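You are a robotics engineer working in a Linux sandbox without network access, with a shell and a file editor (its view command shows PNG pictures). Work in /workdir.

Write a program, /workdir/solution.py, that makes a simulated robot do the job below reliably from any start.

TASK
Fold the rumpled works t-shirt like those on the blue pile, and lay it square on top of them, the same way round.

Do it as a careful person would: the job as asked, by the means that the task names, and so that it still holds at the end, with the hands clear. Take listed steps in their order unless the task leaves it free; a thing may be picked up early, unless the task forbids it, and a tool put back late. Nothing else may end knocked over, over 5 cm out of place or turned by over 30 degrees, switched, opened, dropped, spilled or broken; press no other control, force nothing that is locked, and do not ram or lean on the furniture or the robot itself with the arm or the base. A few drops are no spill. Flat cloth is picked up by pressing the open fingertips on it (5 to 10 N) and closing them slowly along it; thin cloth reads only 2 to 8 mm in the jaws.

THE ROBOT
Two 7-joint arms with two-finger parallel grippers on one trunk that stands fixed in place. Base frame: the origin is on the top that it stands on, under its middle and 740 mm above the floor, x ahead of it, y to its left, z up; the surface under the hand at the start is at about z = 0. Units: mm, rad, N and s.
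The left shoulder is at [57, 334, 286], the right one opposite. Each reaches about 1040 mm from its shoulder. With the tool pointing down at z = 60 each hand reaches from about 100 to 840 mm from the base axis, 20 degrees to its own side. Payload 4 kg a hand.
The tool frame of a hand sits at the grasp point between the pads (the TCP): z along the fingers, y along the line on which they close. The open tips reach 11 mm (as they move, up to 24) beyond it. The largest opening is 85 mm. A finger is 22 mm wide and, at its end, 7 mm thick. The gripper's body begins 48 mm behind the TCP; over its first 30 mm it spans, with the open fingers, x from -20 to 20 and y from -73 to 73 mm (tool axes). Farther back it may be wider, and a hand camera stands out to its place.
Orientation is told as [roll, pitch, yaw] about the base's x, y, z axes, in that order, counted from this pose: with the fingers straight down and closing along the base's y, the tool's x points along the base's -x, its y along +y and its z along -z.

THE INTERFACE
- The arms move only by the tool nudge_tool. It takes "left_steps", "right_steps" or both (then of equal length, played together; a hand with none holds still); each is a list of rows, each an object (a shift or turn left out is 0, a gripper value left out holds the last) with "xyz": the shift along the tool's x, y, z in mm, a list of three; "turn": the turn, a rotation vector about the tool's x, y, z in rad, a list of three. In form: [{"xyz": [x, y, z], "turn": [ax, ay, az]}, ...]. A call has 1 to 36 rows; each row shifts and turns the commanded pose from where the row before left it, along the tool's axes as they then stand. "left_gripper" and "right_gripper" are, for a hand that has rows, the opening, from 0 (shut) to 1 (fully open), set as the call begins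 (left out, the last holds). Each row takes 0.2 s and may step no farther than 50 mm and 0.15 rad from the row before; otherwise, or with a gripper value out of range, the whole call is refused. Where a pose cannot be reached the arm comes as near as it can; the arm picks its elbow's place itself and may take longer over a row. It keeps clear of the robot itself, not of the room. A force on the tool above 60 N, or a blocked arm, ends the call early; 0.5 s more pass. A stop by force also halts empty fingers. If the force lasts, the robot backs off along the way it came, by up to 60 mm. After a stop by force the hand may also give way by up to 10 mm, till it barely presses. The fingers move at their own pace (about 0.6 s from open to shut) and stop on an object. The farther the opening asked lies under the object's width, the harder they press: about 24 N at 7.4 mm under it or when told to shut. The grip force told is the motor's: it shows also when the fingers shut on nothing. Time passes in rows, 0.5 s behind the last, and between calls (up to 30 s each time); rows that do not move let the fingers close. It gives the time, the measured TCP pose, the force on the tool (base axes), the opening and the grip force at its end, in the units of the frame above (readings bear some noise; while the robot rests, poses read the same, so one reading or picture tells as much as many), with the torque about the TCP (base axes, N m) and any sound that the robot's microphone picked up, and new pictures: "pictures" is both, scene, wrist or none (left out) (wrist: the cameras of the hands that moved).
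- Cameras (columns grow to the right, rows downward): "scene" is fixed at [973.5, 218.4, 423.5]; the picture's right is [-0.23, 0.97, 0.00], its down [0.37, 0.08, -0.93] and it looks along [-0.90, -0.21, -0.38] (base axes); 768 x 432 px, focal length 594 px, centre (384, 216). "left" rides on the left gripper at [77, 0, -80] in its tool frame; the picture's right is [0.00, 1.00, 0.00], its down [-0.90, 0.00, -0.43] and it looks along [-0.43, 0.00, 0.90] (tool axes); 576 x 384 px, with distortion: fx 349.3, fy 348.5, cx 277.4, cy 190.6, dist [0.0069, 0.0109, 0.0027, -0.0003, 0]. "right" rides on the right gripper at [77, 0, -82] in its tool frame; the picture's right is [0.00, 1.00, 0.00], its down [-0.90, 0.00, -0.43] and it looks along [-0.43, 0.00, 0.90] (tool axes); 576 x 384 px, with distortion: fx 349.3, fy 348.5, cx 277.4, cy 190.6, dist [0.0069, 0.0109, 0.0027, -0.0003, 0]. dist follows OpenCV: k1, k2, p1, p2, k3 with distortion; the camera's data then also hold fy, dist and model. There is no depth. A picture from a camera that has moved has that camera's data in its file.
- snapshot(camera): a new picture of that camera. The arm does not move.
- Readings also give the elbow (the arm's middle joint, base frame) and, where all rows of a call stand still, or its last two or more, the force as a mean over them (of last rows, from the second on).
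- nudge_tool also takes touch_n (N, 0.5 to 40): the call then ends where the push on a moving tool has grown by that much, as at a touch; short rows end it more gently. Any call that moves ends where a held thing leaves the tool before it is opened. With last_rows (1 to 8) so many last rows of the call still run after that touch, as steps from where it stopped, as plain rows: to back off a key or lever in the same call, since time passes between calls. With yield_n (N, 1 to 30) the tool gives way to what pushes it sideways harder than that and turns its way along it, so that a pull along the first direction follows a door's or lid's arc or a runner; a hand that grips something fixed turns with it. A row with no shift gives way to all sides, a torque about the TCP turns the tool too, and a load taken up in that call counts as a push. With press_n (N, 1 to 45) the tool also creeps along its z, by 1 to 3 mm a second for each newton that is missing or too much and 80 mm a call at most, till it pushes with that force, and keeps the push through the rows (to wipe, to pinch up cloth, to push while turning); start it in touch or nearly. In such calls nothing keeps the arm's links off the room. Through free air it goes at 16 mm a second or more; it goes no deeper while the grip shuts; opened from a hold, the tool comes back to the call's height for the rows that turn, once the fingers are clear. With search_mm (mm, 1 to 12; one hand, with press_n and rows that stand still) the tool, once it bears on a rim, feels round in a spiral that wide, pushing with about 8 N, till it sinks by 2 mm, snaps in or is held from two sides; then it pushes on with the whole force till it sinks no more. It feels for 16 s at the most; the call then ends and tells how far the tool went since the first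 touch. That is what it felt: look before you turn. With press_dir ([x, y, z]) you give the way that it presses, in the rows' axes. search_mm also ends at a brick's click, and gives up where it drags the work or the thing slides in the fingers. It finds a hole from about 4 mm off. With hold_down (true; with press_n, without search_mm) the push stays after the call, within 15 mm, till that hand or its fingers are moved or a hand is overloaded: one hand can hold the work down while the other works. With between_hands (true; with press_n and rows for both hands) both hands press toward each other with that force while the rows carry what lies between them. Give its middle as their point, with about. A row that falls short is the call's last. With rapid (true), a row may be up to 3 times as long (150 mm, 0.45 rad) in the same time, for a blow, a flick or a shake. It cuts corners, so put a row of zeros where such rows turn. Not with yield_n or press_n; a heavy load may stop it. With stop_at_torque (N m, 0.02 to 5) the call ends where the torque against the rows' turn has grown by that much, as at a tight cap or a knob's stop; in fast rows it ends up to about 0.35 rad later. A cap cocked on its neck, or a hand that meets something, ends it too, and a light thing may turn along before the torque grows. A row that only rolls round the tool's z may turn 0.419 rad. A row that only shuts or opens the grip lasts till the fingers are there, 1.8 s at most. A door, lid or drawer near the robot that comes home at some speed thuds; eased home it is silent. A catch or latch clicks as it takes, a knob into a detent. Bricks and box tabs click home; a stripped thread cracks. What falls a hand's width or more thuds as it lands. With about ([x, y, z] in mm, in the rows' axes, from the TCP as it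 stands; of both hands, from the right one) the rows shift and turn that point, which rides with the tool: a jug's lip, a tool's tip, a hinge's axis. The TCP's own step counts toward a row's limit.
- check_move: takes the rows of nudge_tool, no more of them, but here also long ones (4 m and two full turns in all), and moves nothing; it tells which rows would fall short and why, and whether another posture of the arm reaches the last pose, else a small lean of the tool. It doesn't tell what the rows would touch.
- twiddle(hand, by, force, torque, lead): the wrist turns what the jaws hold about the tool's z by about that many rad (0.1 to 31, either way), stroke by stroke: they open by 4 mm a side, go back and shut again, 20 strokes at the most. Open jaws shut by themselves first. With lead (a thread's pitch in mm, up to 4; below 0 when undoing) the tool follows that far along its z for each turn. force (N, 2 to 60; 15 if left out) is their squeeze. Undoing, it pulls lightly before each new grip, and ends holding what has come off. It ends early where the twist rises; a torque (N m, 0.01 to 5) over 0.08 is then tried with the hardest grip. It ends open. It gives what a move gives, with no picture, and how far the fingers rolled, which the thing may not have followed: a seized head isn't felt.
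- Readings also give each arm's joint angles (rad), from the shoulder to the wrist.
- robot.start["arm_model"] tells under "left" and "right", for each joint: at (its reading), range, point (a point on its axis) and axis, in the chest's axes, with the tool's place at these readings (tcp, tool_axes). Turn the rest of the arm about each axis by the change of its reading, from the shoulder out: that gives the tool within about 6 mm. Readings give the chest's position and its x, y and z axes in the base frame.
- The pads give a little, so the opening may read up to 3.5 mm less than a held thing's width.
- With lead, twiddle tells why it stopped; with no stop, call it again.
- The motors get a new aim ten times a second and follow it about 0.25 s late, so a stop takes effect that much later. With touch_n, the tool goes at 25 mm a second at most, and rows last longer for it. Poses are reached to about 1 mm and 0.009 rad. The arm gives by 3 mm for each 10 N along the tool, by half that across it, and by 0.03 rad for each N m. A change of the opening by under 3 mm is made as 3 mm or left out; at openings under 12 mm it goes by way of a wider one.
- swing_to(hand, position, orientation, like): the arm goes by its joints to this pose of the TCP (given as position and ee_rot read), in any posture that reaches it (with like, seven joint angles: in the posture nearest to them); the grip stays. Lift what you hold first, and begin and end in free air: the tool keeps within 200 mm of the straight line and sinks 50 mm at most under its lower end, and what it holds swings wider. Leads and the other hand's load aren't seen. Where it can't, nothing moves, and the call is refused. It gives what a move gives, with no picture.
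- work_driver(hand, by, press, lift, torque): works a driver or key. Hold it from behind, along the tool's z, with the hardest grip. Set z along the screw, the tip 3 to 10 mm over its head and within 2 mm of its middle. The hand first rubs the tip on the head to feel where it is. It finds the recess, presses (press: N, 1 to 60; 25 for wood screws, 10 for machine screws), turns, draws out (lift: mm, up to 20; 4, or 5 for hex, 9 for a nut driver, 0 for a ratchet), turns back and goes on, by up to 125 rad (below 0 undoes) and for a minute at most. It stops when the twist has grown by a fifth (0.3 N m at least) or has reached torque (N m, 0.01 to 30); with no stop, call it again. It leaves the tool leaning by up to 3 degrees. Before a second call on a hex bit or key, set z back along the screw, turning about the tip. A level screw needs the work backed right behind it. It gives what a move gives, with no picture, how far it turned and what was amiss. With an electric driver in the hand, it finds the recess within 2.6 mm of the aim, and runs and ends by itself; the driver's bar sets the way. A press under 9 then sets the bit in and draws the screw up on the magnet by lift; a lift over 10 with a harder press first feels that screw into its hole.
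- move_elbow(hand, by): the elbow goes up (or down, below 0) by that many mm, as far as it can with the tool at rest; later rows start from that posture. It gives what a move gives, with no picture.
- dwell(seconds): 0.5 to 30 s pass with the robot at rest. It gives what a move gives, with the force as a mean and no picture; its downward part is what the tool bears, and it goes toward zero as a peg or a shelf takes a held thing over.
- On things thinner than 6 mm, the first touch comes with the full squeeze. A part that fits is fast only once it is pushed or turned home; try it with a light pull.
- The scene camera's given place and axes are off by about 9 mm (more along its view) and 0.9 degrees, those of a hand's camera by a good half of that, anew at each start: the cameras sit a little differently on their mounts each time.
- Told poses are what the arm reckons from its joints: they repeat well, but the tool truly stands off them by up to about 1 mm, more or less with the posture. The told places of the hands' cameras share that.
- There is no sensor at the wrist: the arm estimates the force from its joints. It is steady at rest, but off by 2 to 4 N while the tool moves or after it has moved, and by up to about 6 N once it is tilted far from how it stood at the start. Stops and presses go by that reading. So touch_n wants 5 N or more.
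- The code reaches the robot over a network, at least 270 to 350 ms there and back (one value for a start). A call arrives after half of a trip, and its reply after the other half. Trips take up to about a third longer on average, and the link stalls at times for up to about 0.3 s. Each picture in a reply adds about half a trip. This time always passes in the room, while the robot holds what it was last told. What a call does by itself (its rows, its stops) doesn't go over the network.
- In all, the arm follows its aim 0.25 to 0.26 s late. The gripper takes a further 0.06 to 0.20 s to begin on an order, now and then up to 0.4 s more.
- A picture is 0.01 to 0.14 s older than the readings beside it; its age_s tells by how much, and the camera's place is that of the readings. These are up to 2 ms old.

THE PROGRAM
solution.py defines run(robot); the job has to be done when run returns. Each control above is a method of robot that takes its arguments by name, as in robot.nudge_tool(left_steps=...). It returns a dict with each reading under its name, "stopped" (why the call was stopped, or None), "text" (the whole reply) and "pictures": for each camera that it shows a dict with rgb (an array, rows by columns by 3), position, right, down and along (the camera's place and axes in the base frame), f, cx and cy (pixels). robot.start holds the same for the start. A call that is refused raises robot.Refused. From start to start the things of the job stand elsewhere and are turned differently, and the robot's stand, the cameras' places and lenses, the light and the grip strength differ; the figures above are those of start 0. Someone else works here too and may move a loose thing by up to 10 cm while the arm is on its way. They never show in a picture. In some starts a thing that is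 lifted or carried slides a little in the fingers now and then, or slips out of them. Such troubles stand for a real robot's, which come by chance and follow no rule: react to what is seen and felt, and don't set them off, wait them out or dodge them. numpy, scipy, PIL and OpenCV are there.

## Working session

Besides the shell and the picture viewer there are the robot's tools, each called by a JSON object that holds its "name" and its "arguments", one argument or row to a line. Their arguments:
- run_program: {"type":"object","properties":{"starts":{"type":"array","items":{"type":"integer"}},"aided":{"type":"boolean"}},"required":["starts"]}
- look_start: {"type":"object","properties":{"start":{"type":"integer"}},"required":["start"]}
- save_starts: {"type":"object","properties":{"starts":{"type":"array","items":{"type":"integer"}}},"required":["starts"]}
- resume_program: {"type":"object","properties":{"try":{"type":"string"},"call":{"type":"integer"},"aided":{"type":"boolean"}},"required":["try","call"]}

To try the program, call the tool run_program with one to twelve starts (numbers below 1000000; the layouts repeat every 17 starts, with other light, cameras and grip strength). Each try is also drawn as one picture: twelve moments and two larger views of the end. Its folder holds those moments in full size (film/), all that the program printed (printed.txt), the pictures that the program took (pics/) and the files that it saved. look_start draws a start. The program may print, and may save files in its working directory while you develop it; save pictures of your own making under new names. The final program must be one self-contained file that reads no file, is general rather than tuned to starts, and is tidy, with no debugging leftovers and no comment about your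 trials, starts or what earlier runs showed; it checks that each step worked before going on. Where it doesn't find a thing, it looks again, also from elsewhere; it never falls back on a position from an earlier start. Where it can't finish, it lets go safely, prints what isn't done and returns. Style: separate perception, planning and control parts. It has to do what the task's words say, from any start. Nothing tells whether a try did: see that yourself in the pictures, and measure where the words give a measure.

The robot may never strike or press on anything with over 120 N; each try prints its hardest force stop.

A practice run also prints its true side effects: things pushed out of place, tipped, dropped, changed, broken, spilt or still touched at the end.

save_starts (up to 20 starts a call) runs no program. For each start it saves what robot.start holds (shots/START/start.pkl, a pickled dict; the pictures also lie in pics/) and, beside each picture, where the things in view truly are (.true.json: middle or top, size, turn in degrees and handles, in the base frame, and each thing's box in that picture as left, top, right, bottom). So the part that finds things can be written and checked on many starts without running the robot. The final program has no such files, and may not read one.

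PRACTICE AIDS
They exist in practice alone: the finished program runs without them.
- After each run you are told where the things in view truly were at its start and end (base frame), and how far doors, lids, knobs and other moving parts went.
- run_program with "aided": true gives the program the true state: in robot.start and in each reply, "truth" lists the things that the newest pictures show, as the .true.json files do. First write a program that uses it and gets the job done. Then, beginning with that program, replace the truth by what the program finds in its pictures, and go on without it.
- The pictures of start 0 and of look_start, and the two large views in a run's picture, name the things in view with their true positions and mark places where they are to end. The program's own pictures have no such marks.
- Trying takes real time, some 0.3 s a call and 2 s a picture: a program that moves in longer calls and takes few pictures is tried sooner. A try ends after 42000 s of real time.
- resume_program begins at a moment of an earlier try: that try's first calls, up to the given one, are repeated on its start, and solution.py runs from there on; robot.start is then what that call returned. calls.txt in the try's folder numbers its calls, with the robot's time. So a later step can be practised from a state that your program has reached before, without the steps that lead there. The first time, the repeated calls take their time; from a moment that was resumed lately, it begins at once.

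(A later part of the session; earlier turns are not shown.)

View /workdir/tmp/keep_071.png

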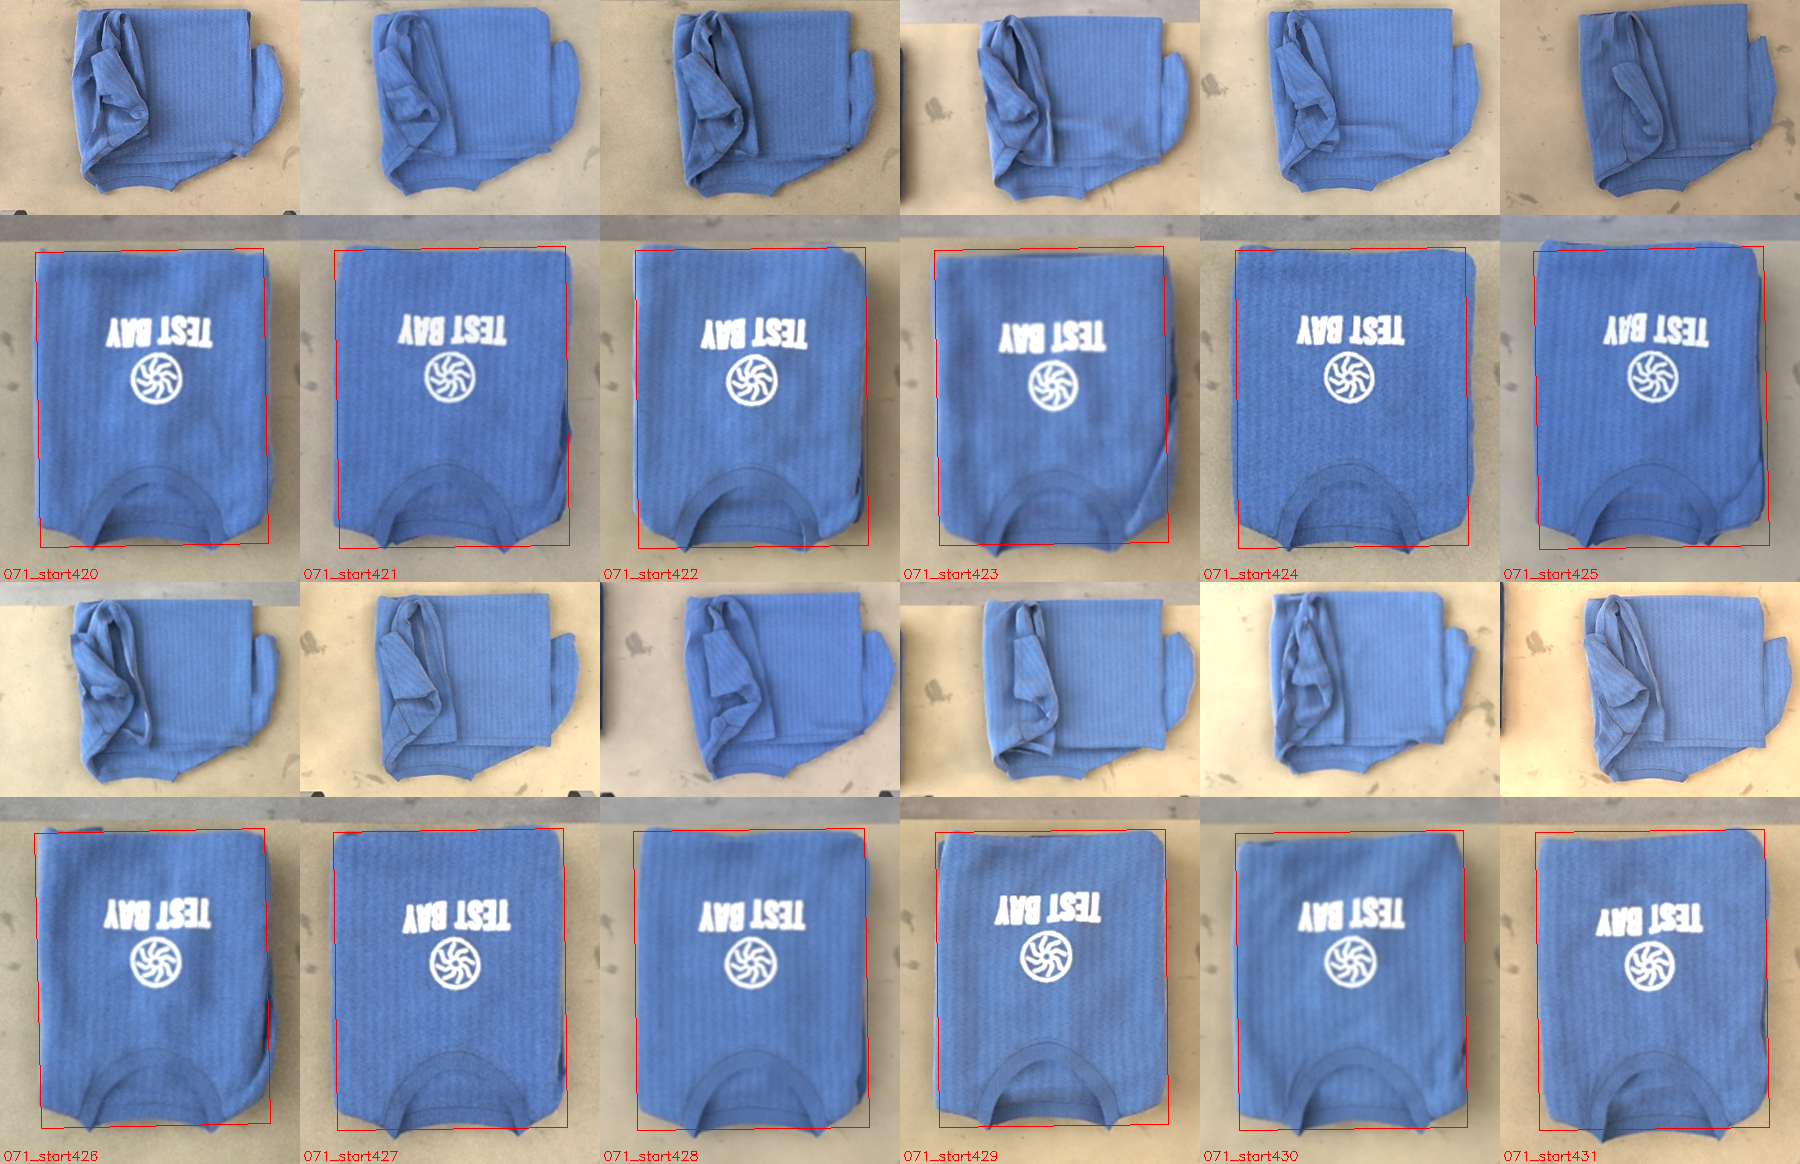

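```bash
cd /workdir && sed -n 1,420p solution.py
```

```text
"""Fold the rumpled t-shirt like those on the blue pile and lay it square on top of them.

1. The bunched neck is lifted off the hem.
2. The shirt is hung up by the corners of its hem and draped into a half fold, face down.
3. Its left side is turned over onto its back.
4. Hung up by that crease, it is draped on the pile, which brings the face up and turns
   the other side under.
5. It is patted smooth, and what sticks out of its edges is tucked in.

The hand cameras check each step before the next. Base frame throughout; mm, degrees, N and s.
"""
from dataclasses import dataclass
from itertools import combinations

import cv2
import numpy as np
from scipy.optimize import least_squares
from scipy.spatial.transform import Rotation

HANDS = ("left", "right")
SIDE = {"left": 1, "right": -1}
UP = np.array([0.0, 0.0, 1.0])

SHIRT_WIDTH = 492.0     # a works t-shirt spread flat, without its sleeves
SHIRT_LENGTH = 667.0
COLLAR_WIDTH = 134.0
FOLDED_THICKNESS = 20.0
EDGE_TOLERANCE = 25.0
STICKS_OUT = 15.0


class Unfinished(Exception):
    """The job cannot be carried on; the text says why."""


def unit(vector):
    return np.asarray(vector, float) / np.linalg.norm(vector)


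def bearing(vector):
    return float(np.degrees(np.arctan2(vector[1], vector[0])))


def direction(angle):
    return np.array([np.cos(np.radians(angle)), np.sin(np.radians(angle))])


def leftward(vector):
    return np.array([-vector[1], vector[0]])


def at_height(point, z):
    return np.array([point[0], point[1], z], float)


# ======================================================================================
# Perception
# ======================================================================================

CELL = 2.0
MAP_X = np.arange(50.0, 800.0, CELL)
MAP_Y = np.arange(-640.0, 800.0, CELL)
MAP = np.stack(np.meshgrid(MAP_X, MAP_Y, indexing="ij"), -1)
BLUE = 0.14
HEM_HEIGHT, SHEET_HEIGHT, BUNCH_HEIGHT, PILE_HEIGHT = 3.0, 10.0, 25.0, 30.0     # of their outlines, roughly


def map_points(cells):
    """Base x, y of map cells given as (column, row)."""
    cells = np.reshape(cells, (-1, 2))
    return np.c_[MAP_X[0] + CELL * cells[:, 1], MAP_Y[0] + CELL * cells[:, 0]]


def blueness(rgb):
    rgb = rgb.astype(np.float32)
    return (rgb[..., 2] - rgb[..., 0]) / (rgb[..., 2] + rgb[..., 0] + 20)


class View:
    """A picture of a hand camera, with the error of the camera's mount taken out."""

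    def __init__(self, picture, mount=np.zeros(6)):
        told = np.array([picture["right"], picture["down"], picture["along"]], float).T
        self.picture = picture
        self.axes = told @ Rotation.from_rotvec(mount[:3]).as_matrix()
        self.origin = np.asarray(picture["position"], float) + told @ mount[3:]

    def overhead(self, z):
        """The picture thrown onto the map at height z, and the cells that it truly shows."""
        picture = self.picture
        local = (np.dstack([MAP, np.full(MAP.shape[:2], z)]) - self.origin) @ self.axes
        depth = np.maximum(local[..., 2], 1.0)
        x, y = np.clip(local[..., 0] / depth, -2, 2), np.clip(local[..., 1] / depth, -2, 2)
        k1, k2, p1, p2, k3 = picture.get("dist", np.zeros(5))
        r = x * x + y * y
        gain = 1 + r * (k1 + r * (k2 + r * k3))
        column = picture["cx"] + picture["f"] * (x * gain + 2 * p1 * x * y + p2 * (r + 2 * x * x))
        row = picture["cy"] + picture.get("fy", picture["f"]) * (y * gain + p1 * (r + 2 * y * y) + 2 * p2 * x * y)
        rows, columns = picture["rgb"].shape[:2]
        fingers = (y > 0.13) & (np.abs(x) > 0.27)
        seen = (column > 1) & (column < columns - 2) & (row > 1) & (row < rows - 2) & (r < 1.2) & ~fingers
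        rgb = cv2.remap(picture["rgb"], column.astype(np.float32), row.astype(np.float32), cv2.INTER_LINEAR)
        return rgb, seen


def detail(rgb):
    """Fine structure of a picture, freed of grain and of the light's slow changes."""
    grey = np.log(rgb.astype(np.float32).mean(2) + 10)
    return cv2.GaussianBlur(grey, (0, 0), 1.2) - cv2.GaussianBlur(grey, (0, 0), 6)


def shared_marks(first, second):
    """Marks found in both of two overhead pictures: their places in each, and if they are on cloth."""
    grey = [np.clip(128 + 500 * detail(rgb), 0, 255).astype(np.uint8) for rgb, _ in (first, second)]
    common = cv2.erode((first[1] & second[1]).astype(np.uint8), np.ones((25, 25), np.uint8))
    marks = cv2.goodFeaturesToTrack(grey[0], 150, 0.01, 8, mask=common, blockSize=7)
    if marks is None:
        return np.zeros((0, 2)), np.zeros((0, 2)), np.zeros(0, bool)
    flow = dict(winSize=(21, 21), maxLevel=2)
    there, found, _ = cv2.calcOpticalFlowPyrLK(grey[0], grey[1], marks, None, **flow)
    back, returned, _ = cv2.calcOpticalFlowPyrLK(grey[1], grey[0], there, None, **flow)
    good = (found & returned).ravel().astype(bool) & (np.linalg.norm(back - marks, axis=2).ravel() < 0.5)
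    cloth = cv2.dilate((blueness(first[0]) > BLUE).astype(np.uint8), np.ones((31, 31), np.uint8))
    cells = marks[good, 0].astype(int)
    return map_points(marks[good]), map_points(there[good]), cloth[cells[:, 1], cells[:, 0]] > 0


def calibrate(pictures):
    """The turn and shift of a camera on its mount that make its pictures agree with each other."""
    mount = np.zeros(6)
    spread = np.array([0.008] * 3 + [5.0] * 3)
    for softness in (3.0, 1.0, 1.0):
        views = [View(picture, mount) for picture in pictures]
        maps = [view.overhead(10.0) for view in views]
        pairs = []
        for i, j in combinations(range(len(views)), 2):
            here, there, on_cloth = shared_marks(maps[i], maps[j])
            rays = [(np.c_[points, np.full(len(points), 10.0)] - views[k].origin) @ views[k].axes
                    for k, points in ((i, here), (j, there))]
            pairs.append((i, j, rays, np.where(on_cloth, 20.0, 0.0), np.where(on_cloth, 20.0, 0.5)))

        def misfit(scaled):
            tried = [View(picture, scaled * spread) for picture in pictures]
            errors = [scaled]
            for i, j, rays, height, leeway in pairs:
                slopes, hits = [], []
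                for view, local in zip((tried[i], tried[j]), rays):
                    ray = local @ view.axes.T
                    slopes.append(ray[:, :2] / ray[:, 2:])
                    hits.append(view.origin[:2] + slopes[-1] * (height - view.origin[2])[:, None])
                gap, parallax = hits[0] - hits[1], (slopes[0] - slopes[1]) * leeway[:, None]
                lift = (gap * parallax).sum(1) / (1 + (parallax ** 2).sum(1))
                errors += [(gap - parallax * lift[:, None]).ravel(), lift]
            return np.concatenate(errors)

        mount = least_squares(misfit, mount / spread, loss="cauchy", f_scale=softness).x * spread
    return mount


class Outline:
    """The border of a patch of blue cloth on the map."""

    def __init__(self, mask, seen, rgb):
        border = max(cv2.findContours(mask, cv2.RETR_EXTERNAL, cv2.CHAIN_APPROX_NONE)[0], key=len)
        self.rgb = rgb
        self.points = map_points(border)
        self.mask = cv2.fillPoly(np.zeros_like(mask), [border], 1) > 0
        self.area = self.mask.sum() * CELL ** 2
        self.middle = MAP[self.mask].mean(0)
        self.fullness = self.area / np.prod(cv2.minAreaRect(self.points.astype(np.float32))[1])
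        self.whole = bool(seen[cv2.dilate(mask, np.ones((5, 5), np.uint8)) > 0].all())
        inner = cv2.erode(self.mask.astype(np.uint8), np.ones((9, 9), np.uint8)) > 0
        red = rgb[..., 0].astype(float)
        white = MAP[inner & (blueness(rgb) < 1.5 * BLUE) & (red > 1.7 * np.median(red[self.mask]))]
        self.logo = white.mean(0) if len(white) > 200 else None


def find_outlines(view, z, without=None):
    """All patches of blue cloth large enough for a shirt, the largest first."""
    rgb, seen = view.overhead(z)
    blue = (blueness(cv2.GaussianBlur(rgb, (0, 0), 0.6)) > BLUE) & seen
    if without is not None:
        blue &= ~without
    count, labels, stats, _ = cv2.connectedComponentsWithStats(cv2.medianBlur(blue.astype(np.uint8), 3))
    large = [i for i in range(1, count) if stats[i, cv2.CC_STAT_AREA] * CELL ** 2 > 30000]
    return sorted((Outline((labels == i).astype(np.uint8), seen, rgb) for i in large), key=lambda o: -o.area)


def fit_line(points):
    """A point on the line through the points, its direction, and their scatter about it."""
    middle = points.mean(0)
    _, spread, axes = np.linalg.svd(points - middle, full_matrices=False)
    return middle, axes[0], spread[1] / np.sqrt(len(points))


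class Panel:
    """A folded shirt with its collar toward the robot, in its own axes: along it and across, to the left."""

    def __init__(self, outline, z):
        self.outline, self.z = outline, z
        self.axes = np.eye(2)
        for _ in range(3):
            along, across = self.local(outline.points).T
            far = across[along > along.max() - 50]
            rim = (along > along.max() - 50) & (np.abs(across - (far.min() + far.max()) / 2) < 0.38 * np.ptp(far))
            if rim.sum() < 10:
                raise Unfinished("the shirt shows no straight fold")
            line = fit_line(outline.points[rim])[1]
            self.axes = np.array([-leftward(line), line]) * np.sign(line[1])
        self.points = self.local(outline.points)
        self.heading = bearing(self.axes[0])
        self.fold = float(np.median(self.points[rim, 0]))
        self.collar = float(self.points[:, 0].min())
        self.length = self.fold - self.collar
        self.left, self.right = (self.edge(side, self.fold - 40, 15) for side in (1, -1))
        self.width = self.left - self.right
        slant = self.points @ (1, 0.25)     # least at the collar's right tip; the left one may lie rolled under
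        self.neck = float(self.points[slant < slant.min() + 3, 1].mean()) + COLLAR_WIDTH / 2

    def local(self, points):
        return np.asarray(points) @ self.axes.T

    def place(self, along, across):
        return np.array([along, across]) @ self.axes

    def edge(self, side, along, band=8.0):
        """How far the cloth reaches to the left (side 1) or right (-1), as a mean over a band."""
        reach = [np.max(side * self.points[np.abs(self.points[:, 0] - at) <= CELL, 1], initial=-np.inf)
                 for at in np.arange(along - band, along + band + 1, CELL)]
        if not np.isfinite(np.median(reach)):
            raise Unfinished("the shirt does not lie as a fold should")
        return side * float(np.median(reach))

    def reach(self, side):
        """How far the cloth reaches to one side of the neck, at places from the shoulder to the fold."""
        return np.array([side * (self.edge(side, along) - self.neck)
                         for along in np.arange(self.collar + 90, self.fold - 25, 20)])

    def footprint(self, margin):
        return cv2.distanceTransform((~self.outline.mask).astype(np.uint8), cv2.DIST_L2, 3) * CELL <= margin


def surface_height(main, others, outline):
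    """The height at which the pictures agree best on what lies within an outline."""
    region = cv2.erode(outline.mask.astype(np.uint8), np.ones((31, 31), np.uint8)) > 0
    heights = np.arange(9.0, 100.0, 3.0)
    agreement = []
    for z in heights:
        first = detail(main.overhead(z)[0])
        maps = [view.overhead(z) for view in others]
        agreement.append(sum(np.sum((first * detail(rgb))[region & seen]) for rgb, seen in maps))
    return float(heights[np.argmax(agreement)])


def find_pile(view, z):
    """The outline that is a square stack of folded shirts with the print up, or None."""
    stacks = [o for o in find_outlines(view, z) if o.fullness > 0.85 and o.logo is not None]
    return max(stacks, key=lambda o: o.fullness, default=None)


def find_sheet(outline, pile):
    """The shirt folded in half, as long as those on the pile and with its right side lying flat."""
    sheet = Panel(outline, SHEET_HEIGHT)
    if abs(sheet.length - pile.length - 5) > EDGE_TOLERANCE + 2 or abs(sheet.heading) > 12:
        raise Unfinished("the half fold is not square or not as long as the pile")
    if abs(sheet.neck - sheet.right - SHIRT_WIDTH / 2) > 45:
        raise Unfinished("the right side of the half fold does not lie flat")
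    return sheet


def side_is_open(sheet):
    return sheet.reach(1)[1:].min() > SHIRT_WIDTH / 2 - 45


def side_is_turned(sheet, pile):
    return np.abs(sheet.reach(1) - (pile.width / 2 - 20)).max() < 40


def find_stack(view, pile):
    """The outline of the pile with the shirt on top of it, or None if that isn't seen whole."""
    outlines = find_outlines(view, pile.z + FOLDED_THICKNESS)
    return next((o for o in outlines if o.whole and (o.mask & pile.outline.mask).any()), None)


def collar_is_tucked(stack, pile):
    """Whether the right half of the neck shows a ridge with a dark hollow before it."""
    shade = cv2.GaussianBlur(stack.rgb[..., 2].astype(np.float32), (0, 0), 1)
    along, across = np.moveaxis(pile.local(MAP) - (pile.collar, pile.local(stack.logo)[1]), -1, 0)
    neck = (along > 12) & (along < 50) & (across > -55) & (across < 0) & (blueness(stack.rgb) > BLUE)
    return np.max((np.roll(shade, -6, 0) - shade)[neck], initial=0) > 0.31 * np.median(shade[stack.mask])


class Rim:
    """The outline of the stack along one edge of the pile as it was before; outward is in the pile's axes."""

    def __init__(self, stack, pile, outward, edge):
        points = pile.local(stack.points)
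        beyond = points @ outward - edge
        close = (beyond > -20) & (points[:, 0] > pile.collar + 50)
        self.outward = pile.place(*outward)
        self.points, self.beyond = stack.points[close], beyond[close]
        self.line = float(np.median(self.beyond)) if close.any() else 0.0

    def bulges(self, least):
        """Which of its points stick out by more than so much, the farthest first and a finger's width apart."""
        found = []
        for i in np.argsort(-self.beyond):
            apart = all(np.linalg.norm(self.points[i] - self.points[j]) > 24 for j in found)
            if apart and self.beyond[i] - self.line > least:
                found.append(i)
        return found


def find_rims(stack, pile):
    edges = {"left": ((0, 1), pile.left), "right": ((0, -1), -pile.right), "far": ((1, 0), pile.fold)}
    return {name: Rim(stack, pile, *edge) for name, edge in edges.items()}


def find_flaws(stack, pile):
    """What is amiss with the shirt on top of the stack, told from the pile as it was before."""
    flaws = []
    if stack.logo is None or abs(pile.local(stack.logo)[1] - (pile.left + pile.right) / 2) > EDGE_TOLERANCE:
        flaws.append("its front does not show in the middle on top")
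    elif collar_is_tucked(stack, pile):
        flaws.append("its collar is turned under")
    if pile.collar - pile.local(stack.points)[:, 0].min() > EDGE_TOLERANCE:
        flaws.append("its collar hangs over the pile")
    for name, rim in find_rims(stack, pile).items():
        if np.any(rim.beyond > EDGE_TOLERANCE):
            flaws.append(f"its {name} edge hangs over the pile by {rim.beyond.max():.0f} mm")
        elif rim.bulges(STICKS_OUT):
            flaws.append(f"cloth sticks out of its {name} edge")
    return flaws


@dataclass
class Hem:
    corners: dict           # hand -> the corner on its side
    across: np.ndarray      # from the right corner to the left one


def square_corners(outline):
    """Corners of an outline where two straight edges meet about squarely: (place, its two edges, fault)."""
    points, reach = outline.points, 22
    found = []
    for i in range(len(points)):
        ends = points[i - reach] - points[i], points[(i + reach) % len(points)] - points[i]
        if abs(ends[0] @ ends[1]) >= 0.5 * np.linalg.norm(ends[0]) * np.linalg.norm(ends[1]):
            continue
        lines = [fit_line(points[(i + sign * np.arange(4, reach + 1)) % len(points)]) for sign in (-1, 1)]
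        edges = [line if line @ end > 0 else -line for (_, line, _), end in zip(lines, ends)]
        if abs(edges[0] @ edges[1]) > 0.55:
            continue
        place = lines[0][0] + edges[0] * np.linalg.solve(np.array(edges).T, lines[1][0] - lines[0][0])[0]
        inside = np.round((place + 12 * (edges[0] + edges[1]) - MAP[0, 0]) / CELL).astype(int)
        inside = np.clip(inside, 0, np.array(MAP.shape[:2]) - 1)
        if np.linalg.norm(place - points[i]) < 8 and outline.mask[tuple(inside)]:
            found.append((place, edges, lines[0][2] + lines[1][2] + 4 * abs(edges[0] @ edges[1])))
    corners = []
    for corner in sorted(found, key=lambda c: c[2]):
        if all(np.linalg.norm(corner[0] - other[0]) > 25 for other in corners):
            corners.append(corner)
    return corners


def find_hem(outline):
    """The hem: two square corners a shirt's width apart whose edges point at each other."""
    best, least = None, 12.0
    for pair in combinations(square_corners(outline), 2):
        left, right = sorted(pair, key=lambda corner: -corner[0][1])
        width = np.linalg.norm(left[0] - right[0])
        across = (left[0] - right[0]) / width
        away = -leftward(across)
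        fault = abs(width - SHIRT_WIDTH) / 10 + left[2] + right[2]
        for hand, (_, edges, _) in (("left", left), ("right", right)):
            rim, seam = sorted(edges, key=lambda edge: SIDE[hand] * edge @ across)
            fault += 6 * np.linalg.norm(SIDE[hand] * rim + across) + 3 * np.linalg.norm(seam - away)
        if fault < least:
            best, least = Hem({"left": left[0], "right": right[0]}, across), fault
    if best is None:
        raise Unfinished("the corners of the hem do not show")
    return best


def find_neck(outline, hem):
    """The left rim of the bunch that lies out over the hem, a little in from its tip; None if the hem is free."""
    beyond = (outline.points - hem.corners["left"]) @ leftward(hem.across)
    if beyond.max() < 35:
        return None
    rim = outline.points[np.abs(beyond - max(beyond.max() - 50, 20)) < 6]
    return rim[np.argmax(rim @ hem.across)]


def still_there(view, outline, point, z):
    """Whether a close picture shows the cloth round a point where the outline has it."""
    rgb, seen = view.overhead(z)
    blue = blueness(rgb) > BLUE
    lit = rgb.mean(2) > 0.6 * np.median(rgb.mean(2)[seen])
    depth = [cv2.distanceTransform(m.astype(np.uint8), cv2.DIST_L2, 3) * CELL for m in (outline.mask, ~outline.mask)]
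    close = seen & (np.linalg.norm(MAP - point, axis=2) < 70)
    wrong = (blue & (depth[1] > 14)) | (~blue & lit & (depth[0] > 14))
    return np.sum(wrong & close) < 0.06 * max(close.sum(), 1)


# ======================================================================================
# Planning
#
# A pose is (x, y, z, yaw, pitch, twist). Its place is that of the tip: the point beyond the
# fingers at which held cloth has bent away from them. Pitch leans the fingers along their
# closing line, toward yaw + 90; twist leans them about that line, toward yaw.
# ======================================================================================

TIP = 38.0
FINGERS_DOWN = Rotation.from_matrix(np.diag([-1.0, 1.0, -1.0]))
SHOULDER = {hand: np.array([57.0, 334.0 * SIDE[hand], 286.0]) for hand in HANDS}
UPPER_ARM, FOREARM, WRIST_TO_TIP = 421.0, 314.0, 309.0 + TIP
CAMERA_PLACE, CAMERA_TILT = np.array([77.0, 0.0, -81.0 - TIP]), 25.5

HANDS_APART = 168.0     # room for a camera between two hands
ARMS_APART = 175.0      # room between the middles of their links
```

```bash
cd /workdir && sed -n 420,800p solution.py
```

```text
ARMS_APART = 175.0      # room between the middles of their links
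BEND = 15.0             # a fold takes up this much cloth
SLEEVE = 125.0          # a sleeve hangs less than this far under the shirt's side
UNROLLS = {"left": 11.0, "right": 33.0}     # a crease that has been hung up comes to lie this much farther out
SPRINGS_BACK = 9.0      # an edge that has been pushed in comes out again by this much
BULGE = 8.0             # what sticks out of an edge by more than this is tucked in
FINGERTIPS = (22, 14)   # their size when shut: across and along their closing line
EMPTY = 0.8             # jaws that read less than this have shut on nothing
ALL_LAYERS = 5.4        # jaws that read more than this have the hem within a crease too


def rotation(poses):
    return Rotation.from_euler("ZXY", np.asarray(poses)[..., 3:] * [1, 1, -1], degrees=True) * FINGERS_DOWN


def tool_centre(poses):
    return np.asarray(poses)[..., :3] - TIP * pointing(poses)


def pose_at(point, z, yaw=180.0):
    return np.array([point[0], point[1], z, yaw, 0.0, 0.0])


def raised(pose, by):
    return pose + np.r_[UP * by, 0, 0, 0]


def camera_pose(place, yaw=180.0, tilt=0.0):
    """The pose that puts the hand's camera at a place, looking down; tilt turns its view toward the fingers."""
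    angles = [yaw, 0.0, tilt - CAMERA_TILT]
    return np.r_[place - rotation(np.r_[0, 0, 0, angles]).apply(CAMERA_PLACE), angles]


def viewpoint(middle, height=670.0):
    """A pose from which a shirt shows whole, clear of the fingers, with the wrist clear of the trunk."""
    aim = middle[0] - 105
    x = max(aim, 320.0)
    return camera_pose(np.array([x, middle[1], height]), tilt=np.degrees(np.arctan2(x - aim, height)))


def pointing(poses):
    yaw, pitch, twist = np.radians(np.asarray(poses)[..., 3:]).T
    ahead, aside = np.sin(twist), np.cos(twist) * np.sin(pitch)
    return np.stack([ahead * np.cos(yaw) - aside * np.sin(yaw), ahead * np.sin(yaw) + aside * np.cos(yaw),
                     -np.cos(twist) * np.cos(pitch)], -1)


def strain(hand, poses, leeway=0.0):
    """By how much poses overstretch the arm, fold it too tightly or overbend its wrist."""
    fingers = pointing(poses)
    wrist = np.asarray(poses)[..., :3] - WRIST_TO_TIP * fingers - SHOULDER[hand]
    span = np.linalg.norm(wrist, axis=-1)
    relief = np.arccos(np.clip((span ** 2 + FOREARM ** 2 - UPPER_ARM ** 2) / (2 * span * FOREARM), -1, 1))
    bend = np.arccos(np.clip((wrist * fingers).sum(-1) / span, -1, 1)) - relief
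    return np.maximum(np.abs(span - 498) - 214 - leeway, 0) + 200 * np.maximum(bend - 1.75, 0)


def posture(hand, pose):
    """Joint angles, roughly, that reach a pose with the elbow up and no joint near its end."""
    wrist = pose[:3] - WRIST_TO_TIP * pointing(pose) - SHOULDER[hand]
    span = min(np.linalg.norm(wrist), UPPER_ARM + FOREARM - 1)
    turn = -SIDE[hand] * np.radians(bearing(wrist))
    lift = np.arccos((span ** 2 + UPPER_ARM ** 2 - FOREARM ** 2) / (2 * span * UPPER_ARM))
    lean = np.arctan2(np.hypot(*wrist[:2]), wrist[2]) - lift
    elbow = np.arccos((span ** 2 - UPPER_ARM ** 2 - FOREARM ** 2) / (2 * UPPER_ARM * FOREARM))
    roll = -SIDE[hand] * np.radians(pose[3] - 180) - turn
    return np.clip([turn, lean, 0, elbow, 0, min(np.pi - lean - elbow, 1.9), roll], -3, 3).tolist()


def arm_points(hand, poses):
    """Points along the arm and the hand for each pose, with the elbow up."""
    wrist = poses[:, :3] - WRIST_TO_TIP * pointing(poses)
    span = np.linalg.norm(wrist - SHOULDER[hand], axis=1)[:, None]
    out = (wrist - SHOULDER[hand]) / span
    up = (UP - out * out[:, 2:]) / np.sqrt(1 - out[:, 2:] ** 2)
    along = np.minimum((span ** 2 + UPPER_ARM ** 2 - FOREARM ** 2) / (2 * span), UPPER_ARM)
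    elbow = SHOULDER[hand] + out * along + up * np.sqrt(UPPER_ARM ** 2 - along ** 2)
    joints = [SHOULDER[hand] + 0 * wrist, elbow, wrist, tool_centre(poses)]
    return np.concatenate([np.linspace(a, b, 6, endpoint=False) for a, b in zip(joints, joints[1:])])


def crowding(paths):
    """By how much the arms come too near each other, pose by pose."""
    left, right = (arm_points(hand, paths[hand]) for hand in HANDS)
    return np.maximum(ARMS_APART - np.sqrt(((left[:, None] - right) ** 2).sum(-1).min((0, 1))), 0)


def routes(starts, tips, yaw, pitch):
    """Poses through each hand's tips, in step with the other's, that end at a given yaw and pitch.

    The hands lean smoothly, and no more than the reach of their arms and the room between them need.
    """
    corners = np.array([np.vstack([starts[hand][:3], tips[hand]]) for hand in tips]).swapaxes(0, 1)
    places = np.concatenate([np.linspace(a, b, 2 + int(np.linalg.norm(b - a, axis=1).max() / 50))[1:]
                             for a, b in zip(corners, corners[1:])])
    legs = np.linalg.norm(np.diff(np.concatenate([corners[:1], places]), axis=0), axis=2).max(1) + 5
    turned = np.minimum(np.cumsum(legs) / min(legs.sum(), 500), 1)
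    upright = {hand: np.c_[places[:, i], starts[hand][3] + (yaw[hand] - starts[hand][3]) * turned]
               for i, hand in enumerate(tips)}

    def paths(leans):
        return {hand: np.c_[upright[hand], lean] for hand, lean in zip(tips, leans.reshape(len(tips), -1, 2))}

    def misfit(leans, together):
        tried = paths(leans)
        errors = [crowding(tried) / 5] if together else []
        for hand, poses in tried.items():
            change = np.diff(np.vstack([starts[hand][4:], poses[:, 4:]]), axis=0) * np.sqrt(50 / legs)[:, None]
            errors += [poses[:, 4] / 45, poses[:, 5] / 12, change.ravel() / 5, strain(hand, poses) / 2,
                       (poses[-1:, 4] - pitch[hand]) / 4]
        return np.concatenate(errors)

    guess = []
    for hand, poses in upright.items():
        sideways = ((poses[:, :2] - SHOULDER[hand][:2]) * direction(poses[:, 3] + 90).T).sum(1)
        guess.append(np.c_[np.degrees(np.arctan2(sideways, 400)), np.zeros(len(poses))])
    leans = np.ravel(guess)
    for together in (False, True)[:len(tips)]:
        leans = least_squares(misfit, leans + 1, args=(together,), ftol=1e-3, max_nfev=60).x
    return paths(leans)


def timed(paths, step, ramp):
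    """Paths of equal length, cut into rows of 0.2 s that ease in and out and keep within a row's limits."""
    needs = []
    for path in paths.values():
        turns = rotation(path)
        needs += [np.linalg.norm(np.diff(path[:, :3], axis=0), axis=1) / step,
                  np.linalg.norm(np.diff(tool_centre(path), axis=0), axis=1) / 48.5,
                  (turns[:-1].inv() * turns[1:]).magnitude() / 0.143]
    clock = np.r_[0, np.cumsum(np.max(needs, axis=0) + 1e-6)]
    speeds = np.zeros(0)
    while speeds.sum() < clock[-1]:
        row = np.arange(1, len(speeds) + 2)
        speeds = np.minimum(1, np.minimum(row, row[::-1]) / ramp)
    times = np.cumsum(speeds) / speeds.sum() * clock[-1]
    return {hand: np.array([np.interp(times, clock, column) for column in path.T]).T for hand, path in paths.items()}


def finger_reach(opening):
    """How far the ends of the fingers lie beyond the tool's centre."""
    return float(np.interp(opening, [0, 16, 30, 43, 50, 60, 70, 85], [24, 23.8, 23, 21.5, 20.3, 18.3, 15.8, 11]))


@dataclass
class Grip:
    """A pinch: the open fingers press on the cloth and rise as they shut, so that they stay at its level."""
    point: np.ndarray
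    yaw: float
    opening: float
    level: float
    rises: bool = True
    pitch: float = 0.0
    least: float = EMPTY    # the jaws read more than this when they hold all that they should

    def pose(self, hand):
        for twist in sorted(range(-36, 37, 2), key=abs):
            pose = np.r_[self.point + direction(self.yaw) * np.clip(twist / 2, -6, 6),
                         self.level + 11 * abs(np.sin(np.radians(twist))), self.yaw, self.pitch, twist]
            pose[:3] += (TIP - finger_reach(self.opening)) * pointing(pose)
            if not strain(hand, pose, leeway=10):
                return pose
        raise Unfinished(f"the {hand} hand cannot reach its place on the shirt")

    def above(self, hand, height):
        pose = raised(self.pose(hand), height)
        return routes({hand: pose}, {hand: pose[:3]}, {hand: pose[3]}, {hand: self.pitch})[hand][-1]

    def shut(self, hand):
        pose = self.pose(hand)
        return pose - np.r_[pointing(pose) * (22.3 - finger_reach(self.opening) if self.rises else 1), 0, 0, 0]


def level_for(plies):
    """The height to send the fingertips to, so that they press on so many plies with 5 to 10 N."""
    return 0.9 * plies - 1.1


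def neck_grip(rim, hem):
    return {"right": Grip(rim - 35 * hem.across, 90 + bearing(hem.across), 85, 19, rises=False)}


def hem_grips(hem):
    away = -leftward(hem.across)
    return {hand: Grip(hem.corners[hand] - SIDE[hand] * 17 * hem.across + 14 * away,
                       180 - SIDE[hand] * 90 + bearing(away), 50, level_for(2)) for hand in HANDS}


def hem_along(sheet, pile):
    """Where the hem lies on the half fold: as far from the fold as the hands laid it."""
    return sheet.fold - (SHIRT_LENGTH - folded_size(pile)[0])


def side_grips(sheet, pile):
    """At the left side of the half fold, by the fold and by the sleeve; the outer fingers scoop along the table."""
    near = np.clip(hem_along(sheet, pile) + 97, sheet.collar + 140, sheet.collar + 163)
    along = {"right": min(near, sheet.fold - 26 - HANDS_APART), "left": sheet.fold - 26}
    inner = min(sheet.neck + SHIRT_WIDTH / 2, sheet.left + 5, sheet.edge(1, along["right"]) + 5) - 42
    grips = {}
    for hand, pitch in (("left", 4), ("right", 8)):
        opening = float(np.clip(sheet.edge(1, along[hand]) + 12 - inner, 56, 85))
        point = sheet.place(along[hand], inner + opening / 2)
        grips[hand] = Grip(point, 180 + sheet.heading, opening, level_for(4), pitch=pitch)
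    return grips


def crease_grips(sheet, pile, deeper, least):
    """At the crease of the first side: by the fold, and just far enough from the collar to take the hem too.

    Held any farther from it, the collar would droop and land turned under. The hands bite no deeper
    than they have to, since a deep bite wrinkles the face.
    """
    near = np.clip(hem_along(sheet, pile) + 20 + deeper / 2, sheet.collar + 76, sheet.collar + 104)
    bites = {"left": (sheet.fold - 32, 56, EMPTY), "right": (near, 56 + deeper, least)}
    return {hand: Grip(sheet.place(along, sheet.edge(1, along) + 12 - opening / 2), 180 + sheet.heading, opening,
                       level_for(8), least=thickness)
            for hand, (along, opening, thickness) in bites.items()}


def drape(hang, top, lead, lag, over, back):
    """The way of the tips, as (distance, height), that lays a hanging sheet down and doubles it back.

    The fold comes to lie at distance 0 and the tips end at -top. The free end, `hang` under them,
    comes in from `lead` before its place, trails them by `lag` as it lands, and stays there. The rest
    is laid down at 45 degrees, out to `over` at least, and `back` through (share of the top, height).
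    """
    touch = lag - (hang - top - BEND)
    turn = max(over, touch)
    return np.array([(touch - lead, hang + lead), (turn, hang - turn + touch), (turn - 15, top + 10)]
                    + [(-share * top, height) for share, height in back])


def spread_out(way, onward, anchors, floor=0.0):
    """The tips of each hand along a way of (distance, height), given where each one's line has distance 0."""
    return {hand: np.c_[anchor + np.outer(way[:, 0], onward), floor + way[:, 1]] for hand, anchor in anchors.items()}


def folded_size(pile):
    """Length and width to fold to; the thickness of the cloth at the folds is allowed for."""
    return pile.length + 11, pile.width - 4


@dataclass
class Lay:
    """A sheet's way from the pinch, in stages: up till it hangs free, then down; and how the hands draw out of it."""
    lift: list
    down: list
    away: np.ndarray        # along the table
    rise: float = 0.0       # while they open, so that a lower finger stays off what lies under it


def plan_lay(grips, hoist, tips, yaw, pitch, sweep, rise=0.0):
    """Hoist holds two points for each hand, half way up and right up; tips holds the drape."""
    starts = {hand: grip.shut(hand) for hand, grip in grips.items()}
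    ways = {hand: np.vstack([starts[hand][:3] + 60 * UP, hoist[hand], tips[hand]]) for hand in grips}
    paths = routes(starts, ways, yaw, dict.fromkeys(HANDS, pitch))
    stops = (hoist["left"][0], tips["left"][0], tips["left"][2])
    cuts = [1 + int(np.argmin(np.linalg.norm(paths["left"][:, :3] - stop, axis=1))) for stop in stops]
    stages = [dict(zip(paths, parts)) for parts in zip(*(np.split(path, cuts) for path in paths.values()))]
    return Lay(stages[:2], stages[2:], sweep * unit((tips["left"][-1] - tips["left"][-2])[:2]), rise)


def plan_neck(grip, hem):
    """Carry the bunched neck away from the hem, over the rest of the shirt."""
    away = -leftward(hem.across)
    tips = [at_height(grip.point + away * by, z) for by, z in ((60, 92), (180, 127), (290, 85))]
    path = routes({"right": grip.shut("right")}, {"right": tips}, {"right": grip.yaw}, {"right": 0})
    return Lay([], [path], np.zeros(2))


def plan_half_fold(grips, pile):
    """Hung up by its hem, the shirt is draped beside the pile: face down, and the hem brought back to the shoulders."""
    fold = min(585.0, pile.place(pile.fold, pile.neck)[0] + 14)
    middle = min(-50.0, pile.outline.points[:, 1].min() - 305)
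    span = np.linalg.norm(grips["left"].point - grips["right"].point) - 3
    anchors = {hand: np.array([fold, middle + SIDE[hand] * span / 2]) for hand in HANDS}
    hang = SHIRT_LENGTH - 26
    way = drape(hang, hang - folded_size(pile)[0] - BEND, lead=57, lag=99, over=30, back=((0.6, 127), (1, 5)))
    hoist = spread_out(np.array([(390 - fold, 365), (400 - fold, way[0, 1])]), direction(0), anchors)
    tips = spread_out(way, direction(0), anchors)
    return plan_lay(grips, hoist, tips, yaw={"left": 90, "right": 270}, pitch=0, sweep=8)


def plan_first_side(sheet, grips, pile):
    """Turn the left side over onto the back, in a low arc that leaves the rest lying.

    The near hand turns as it goes, so that the corner of the hem swings over ahead of it.
    """
    dragged = np.mean([grip.opening for grip in grips.values()]) / 2 - 8
    tips = {}
    for hand, grip in grips.items():
        crease = folded_size(pile)[1] / 2 - UNROLLS[hand]
        pinched = sheet.local(grip.point)[1] - sheet.neck
        held = pinched - grip.opening / 2
        travel, flap = pinched - (dragged + 2 * crease - held + 2), held - crease
        way = np.vstack([np.array([(0.06, 0.38), (0.35, 0.85), (0.7, 0.76)]) * (travel, flap), (travel, 18)])
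        tips.update(spread_out(way, -sheet.axes[1], {hand: grip.point}))
    yaw = {"left": grips["left"].yaw, "right": grips["right"].yaw + 42}
    paths = routes({hand: grip.shut(hand) for hand, grip in grips.items()}, tips, yaw, dict.fromkeys(HANDS, -30))
    return Lay([], [paths], -32 * sheet.axes[1])


def pleat_spread(sheet, along):
    """How much farther out the crease comes to lie where the shoulder bulges over it in a pleat."""
    return float(np.clip(sheet.edge(1, along) - sheet.edge(1, along + 55) + 4, 0, 8))


def plan_last_drape(sheet, grips, pile):
    """Hung up by its crease, the shirt is draped on the pile, face up and with its second side turned under.

    The hands end low and nearly level, so that the crease is laid down flat instead of falling in a loop.
    """
    half = folded_size(pile)[1] / 2
    shift = (pile.collar + pile.fold - sheet.collar - sheet.fold) / 2 - 8
    tips, hoist = {}, {}
    for hand, grip in grips.items():
        along = sheet.local(grip.point)[0]
        to_middle = sheet.edge(1, along) - 16 - sheet.neck
        if hand == "right":
            to_middle -= pleat_spread(sheet, along)
        way = drape(to_middle + SHIRT_WIDTH / 2, to_middle + half, lead=SLEEVE, lag=42, over=0,
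                    back=((0.5, 85), (0.75, 36), (1, 9)))
        anchor = pile.place(along + shift, (pile.left + pile.right) / 2 + half - 4)
        tips.update(spread_out(way, pile.axes[1], {hand: anchor}, pile.z + 6))
        hoist[hand] = np.array([at_height(grip.point, 0.7 * tips[hand][0, 2]),
                                at_height(grip.point + 0.25 * (tips[hand][0, :2] - grip.point), tips[hand][0, 2])])
    return plan_lay(grips, hoist, tips, yaw=dict.fromkeys(HANDS, 180 + pile.heading), pitch=-62, sweep=31, rise=9)


def plan_pats(stack, pile):
    """Places for the fingertips all over the laid shirt, line by line, that press it down to its thickness."""
    lines = [[(along, across) for along in np.linspace(-75, 130, 4)[::way]]
             for across, way in ((85, 1), (-10, -1), (-85, 1))]
    return [Grip(stack.middle + pile.place(*offset), 180 + pile.heading, 42, pile.z + FOLDED_THICKNESS + 1)
            for line in lines for offset in line]


def plan_tucks(rims, pile):
    """Pushes (from, to) for the shut fingertips, just over the pile, that make each bulge flush with its edge."""
    level = FOLDED_THICKNESS * np.ceil(pile.z / FOLDED_THICKNESS) + 1       # a whole number of shirts
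    pushes = []
    for rim in rims.values():
        half_finger = np.abs(pile.local(rim.outward)) @ FINGERTIPS / 2
        for i in rim.bulges(BULGE)[:4]:
            pushes.append([Grip(rim.points[i] + rim.outward * (half_finger + by), 180 + pile.heading, 0, level)
                           for by in (10, rim.line - rim.beyond[i] - SPRINGS_BACK)])
    return pushes


def plan_withdrawal(starts, away):
    """Out of the cloth along the table at first, then up."""
    way = np.array([np.r_[share * np.asarray(away), z] for share, z in ((0.5, 4), (1, 15), (1.2, 45), (1.2, 90))])
    return routes(starts, {hand: pose[:3] + way for hand, pose in starts.items()},
                  yaw={hand: pose[3] for hand, pose in starts.items()},
                  pitch={hand: 0.7 * pose[4] for hand, pose in starts.items()})


# ======================================================================================
# Control
# ======================================================================================

ROWS_PER_CALL = 36
FULL_OPENING = 85.0


class Arms:
    """Moves the hands along planned poses, and keeps track of what was commanded."""

    def __init__(self, robot):
        self.robot = robot
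        self.reply = robot.start
        self.pose = {}
        self.commanded = {}

    def measured(self, hand):
        return (np.array(self.reply[hand + "_position"], float),
                Rotation.from_euler("xyz", self.reply[hand + "_ee_rot"]) * FINGERS_DOWN)

    def swing(self, hand, pose):
        """Take an empty hand to a pose by the arm's joints, into the posture that leaves it the most freedom."""
        self.reply = self.robot.swing_to(hand=hand, position=tool_centre(pose).tolist(), like=posture(hand, pose),
```

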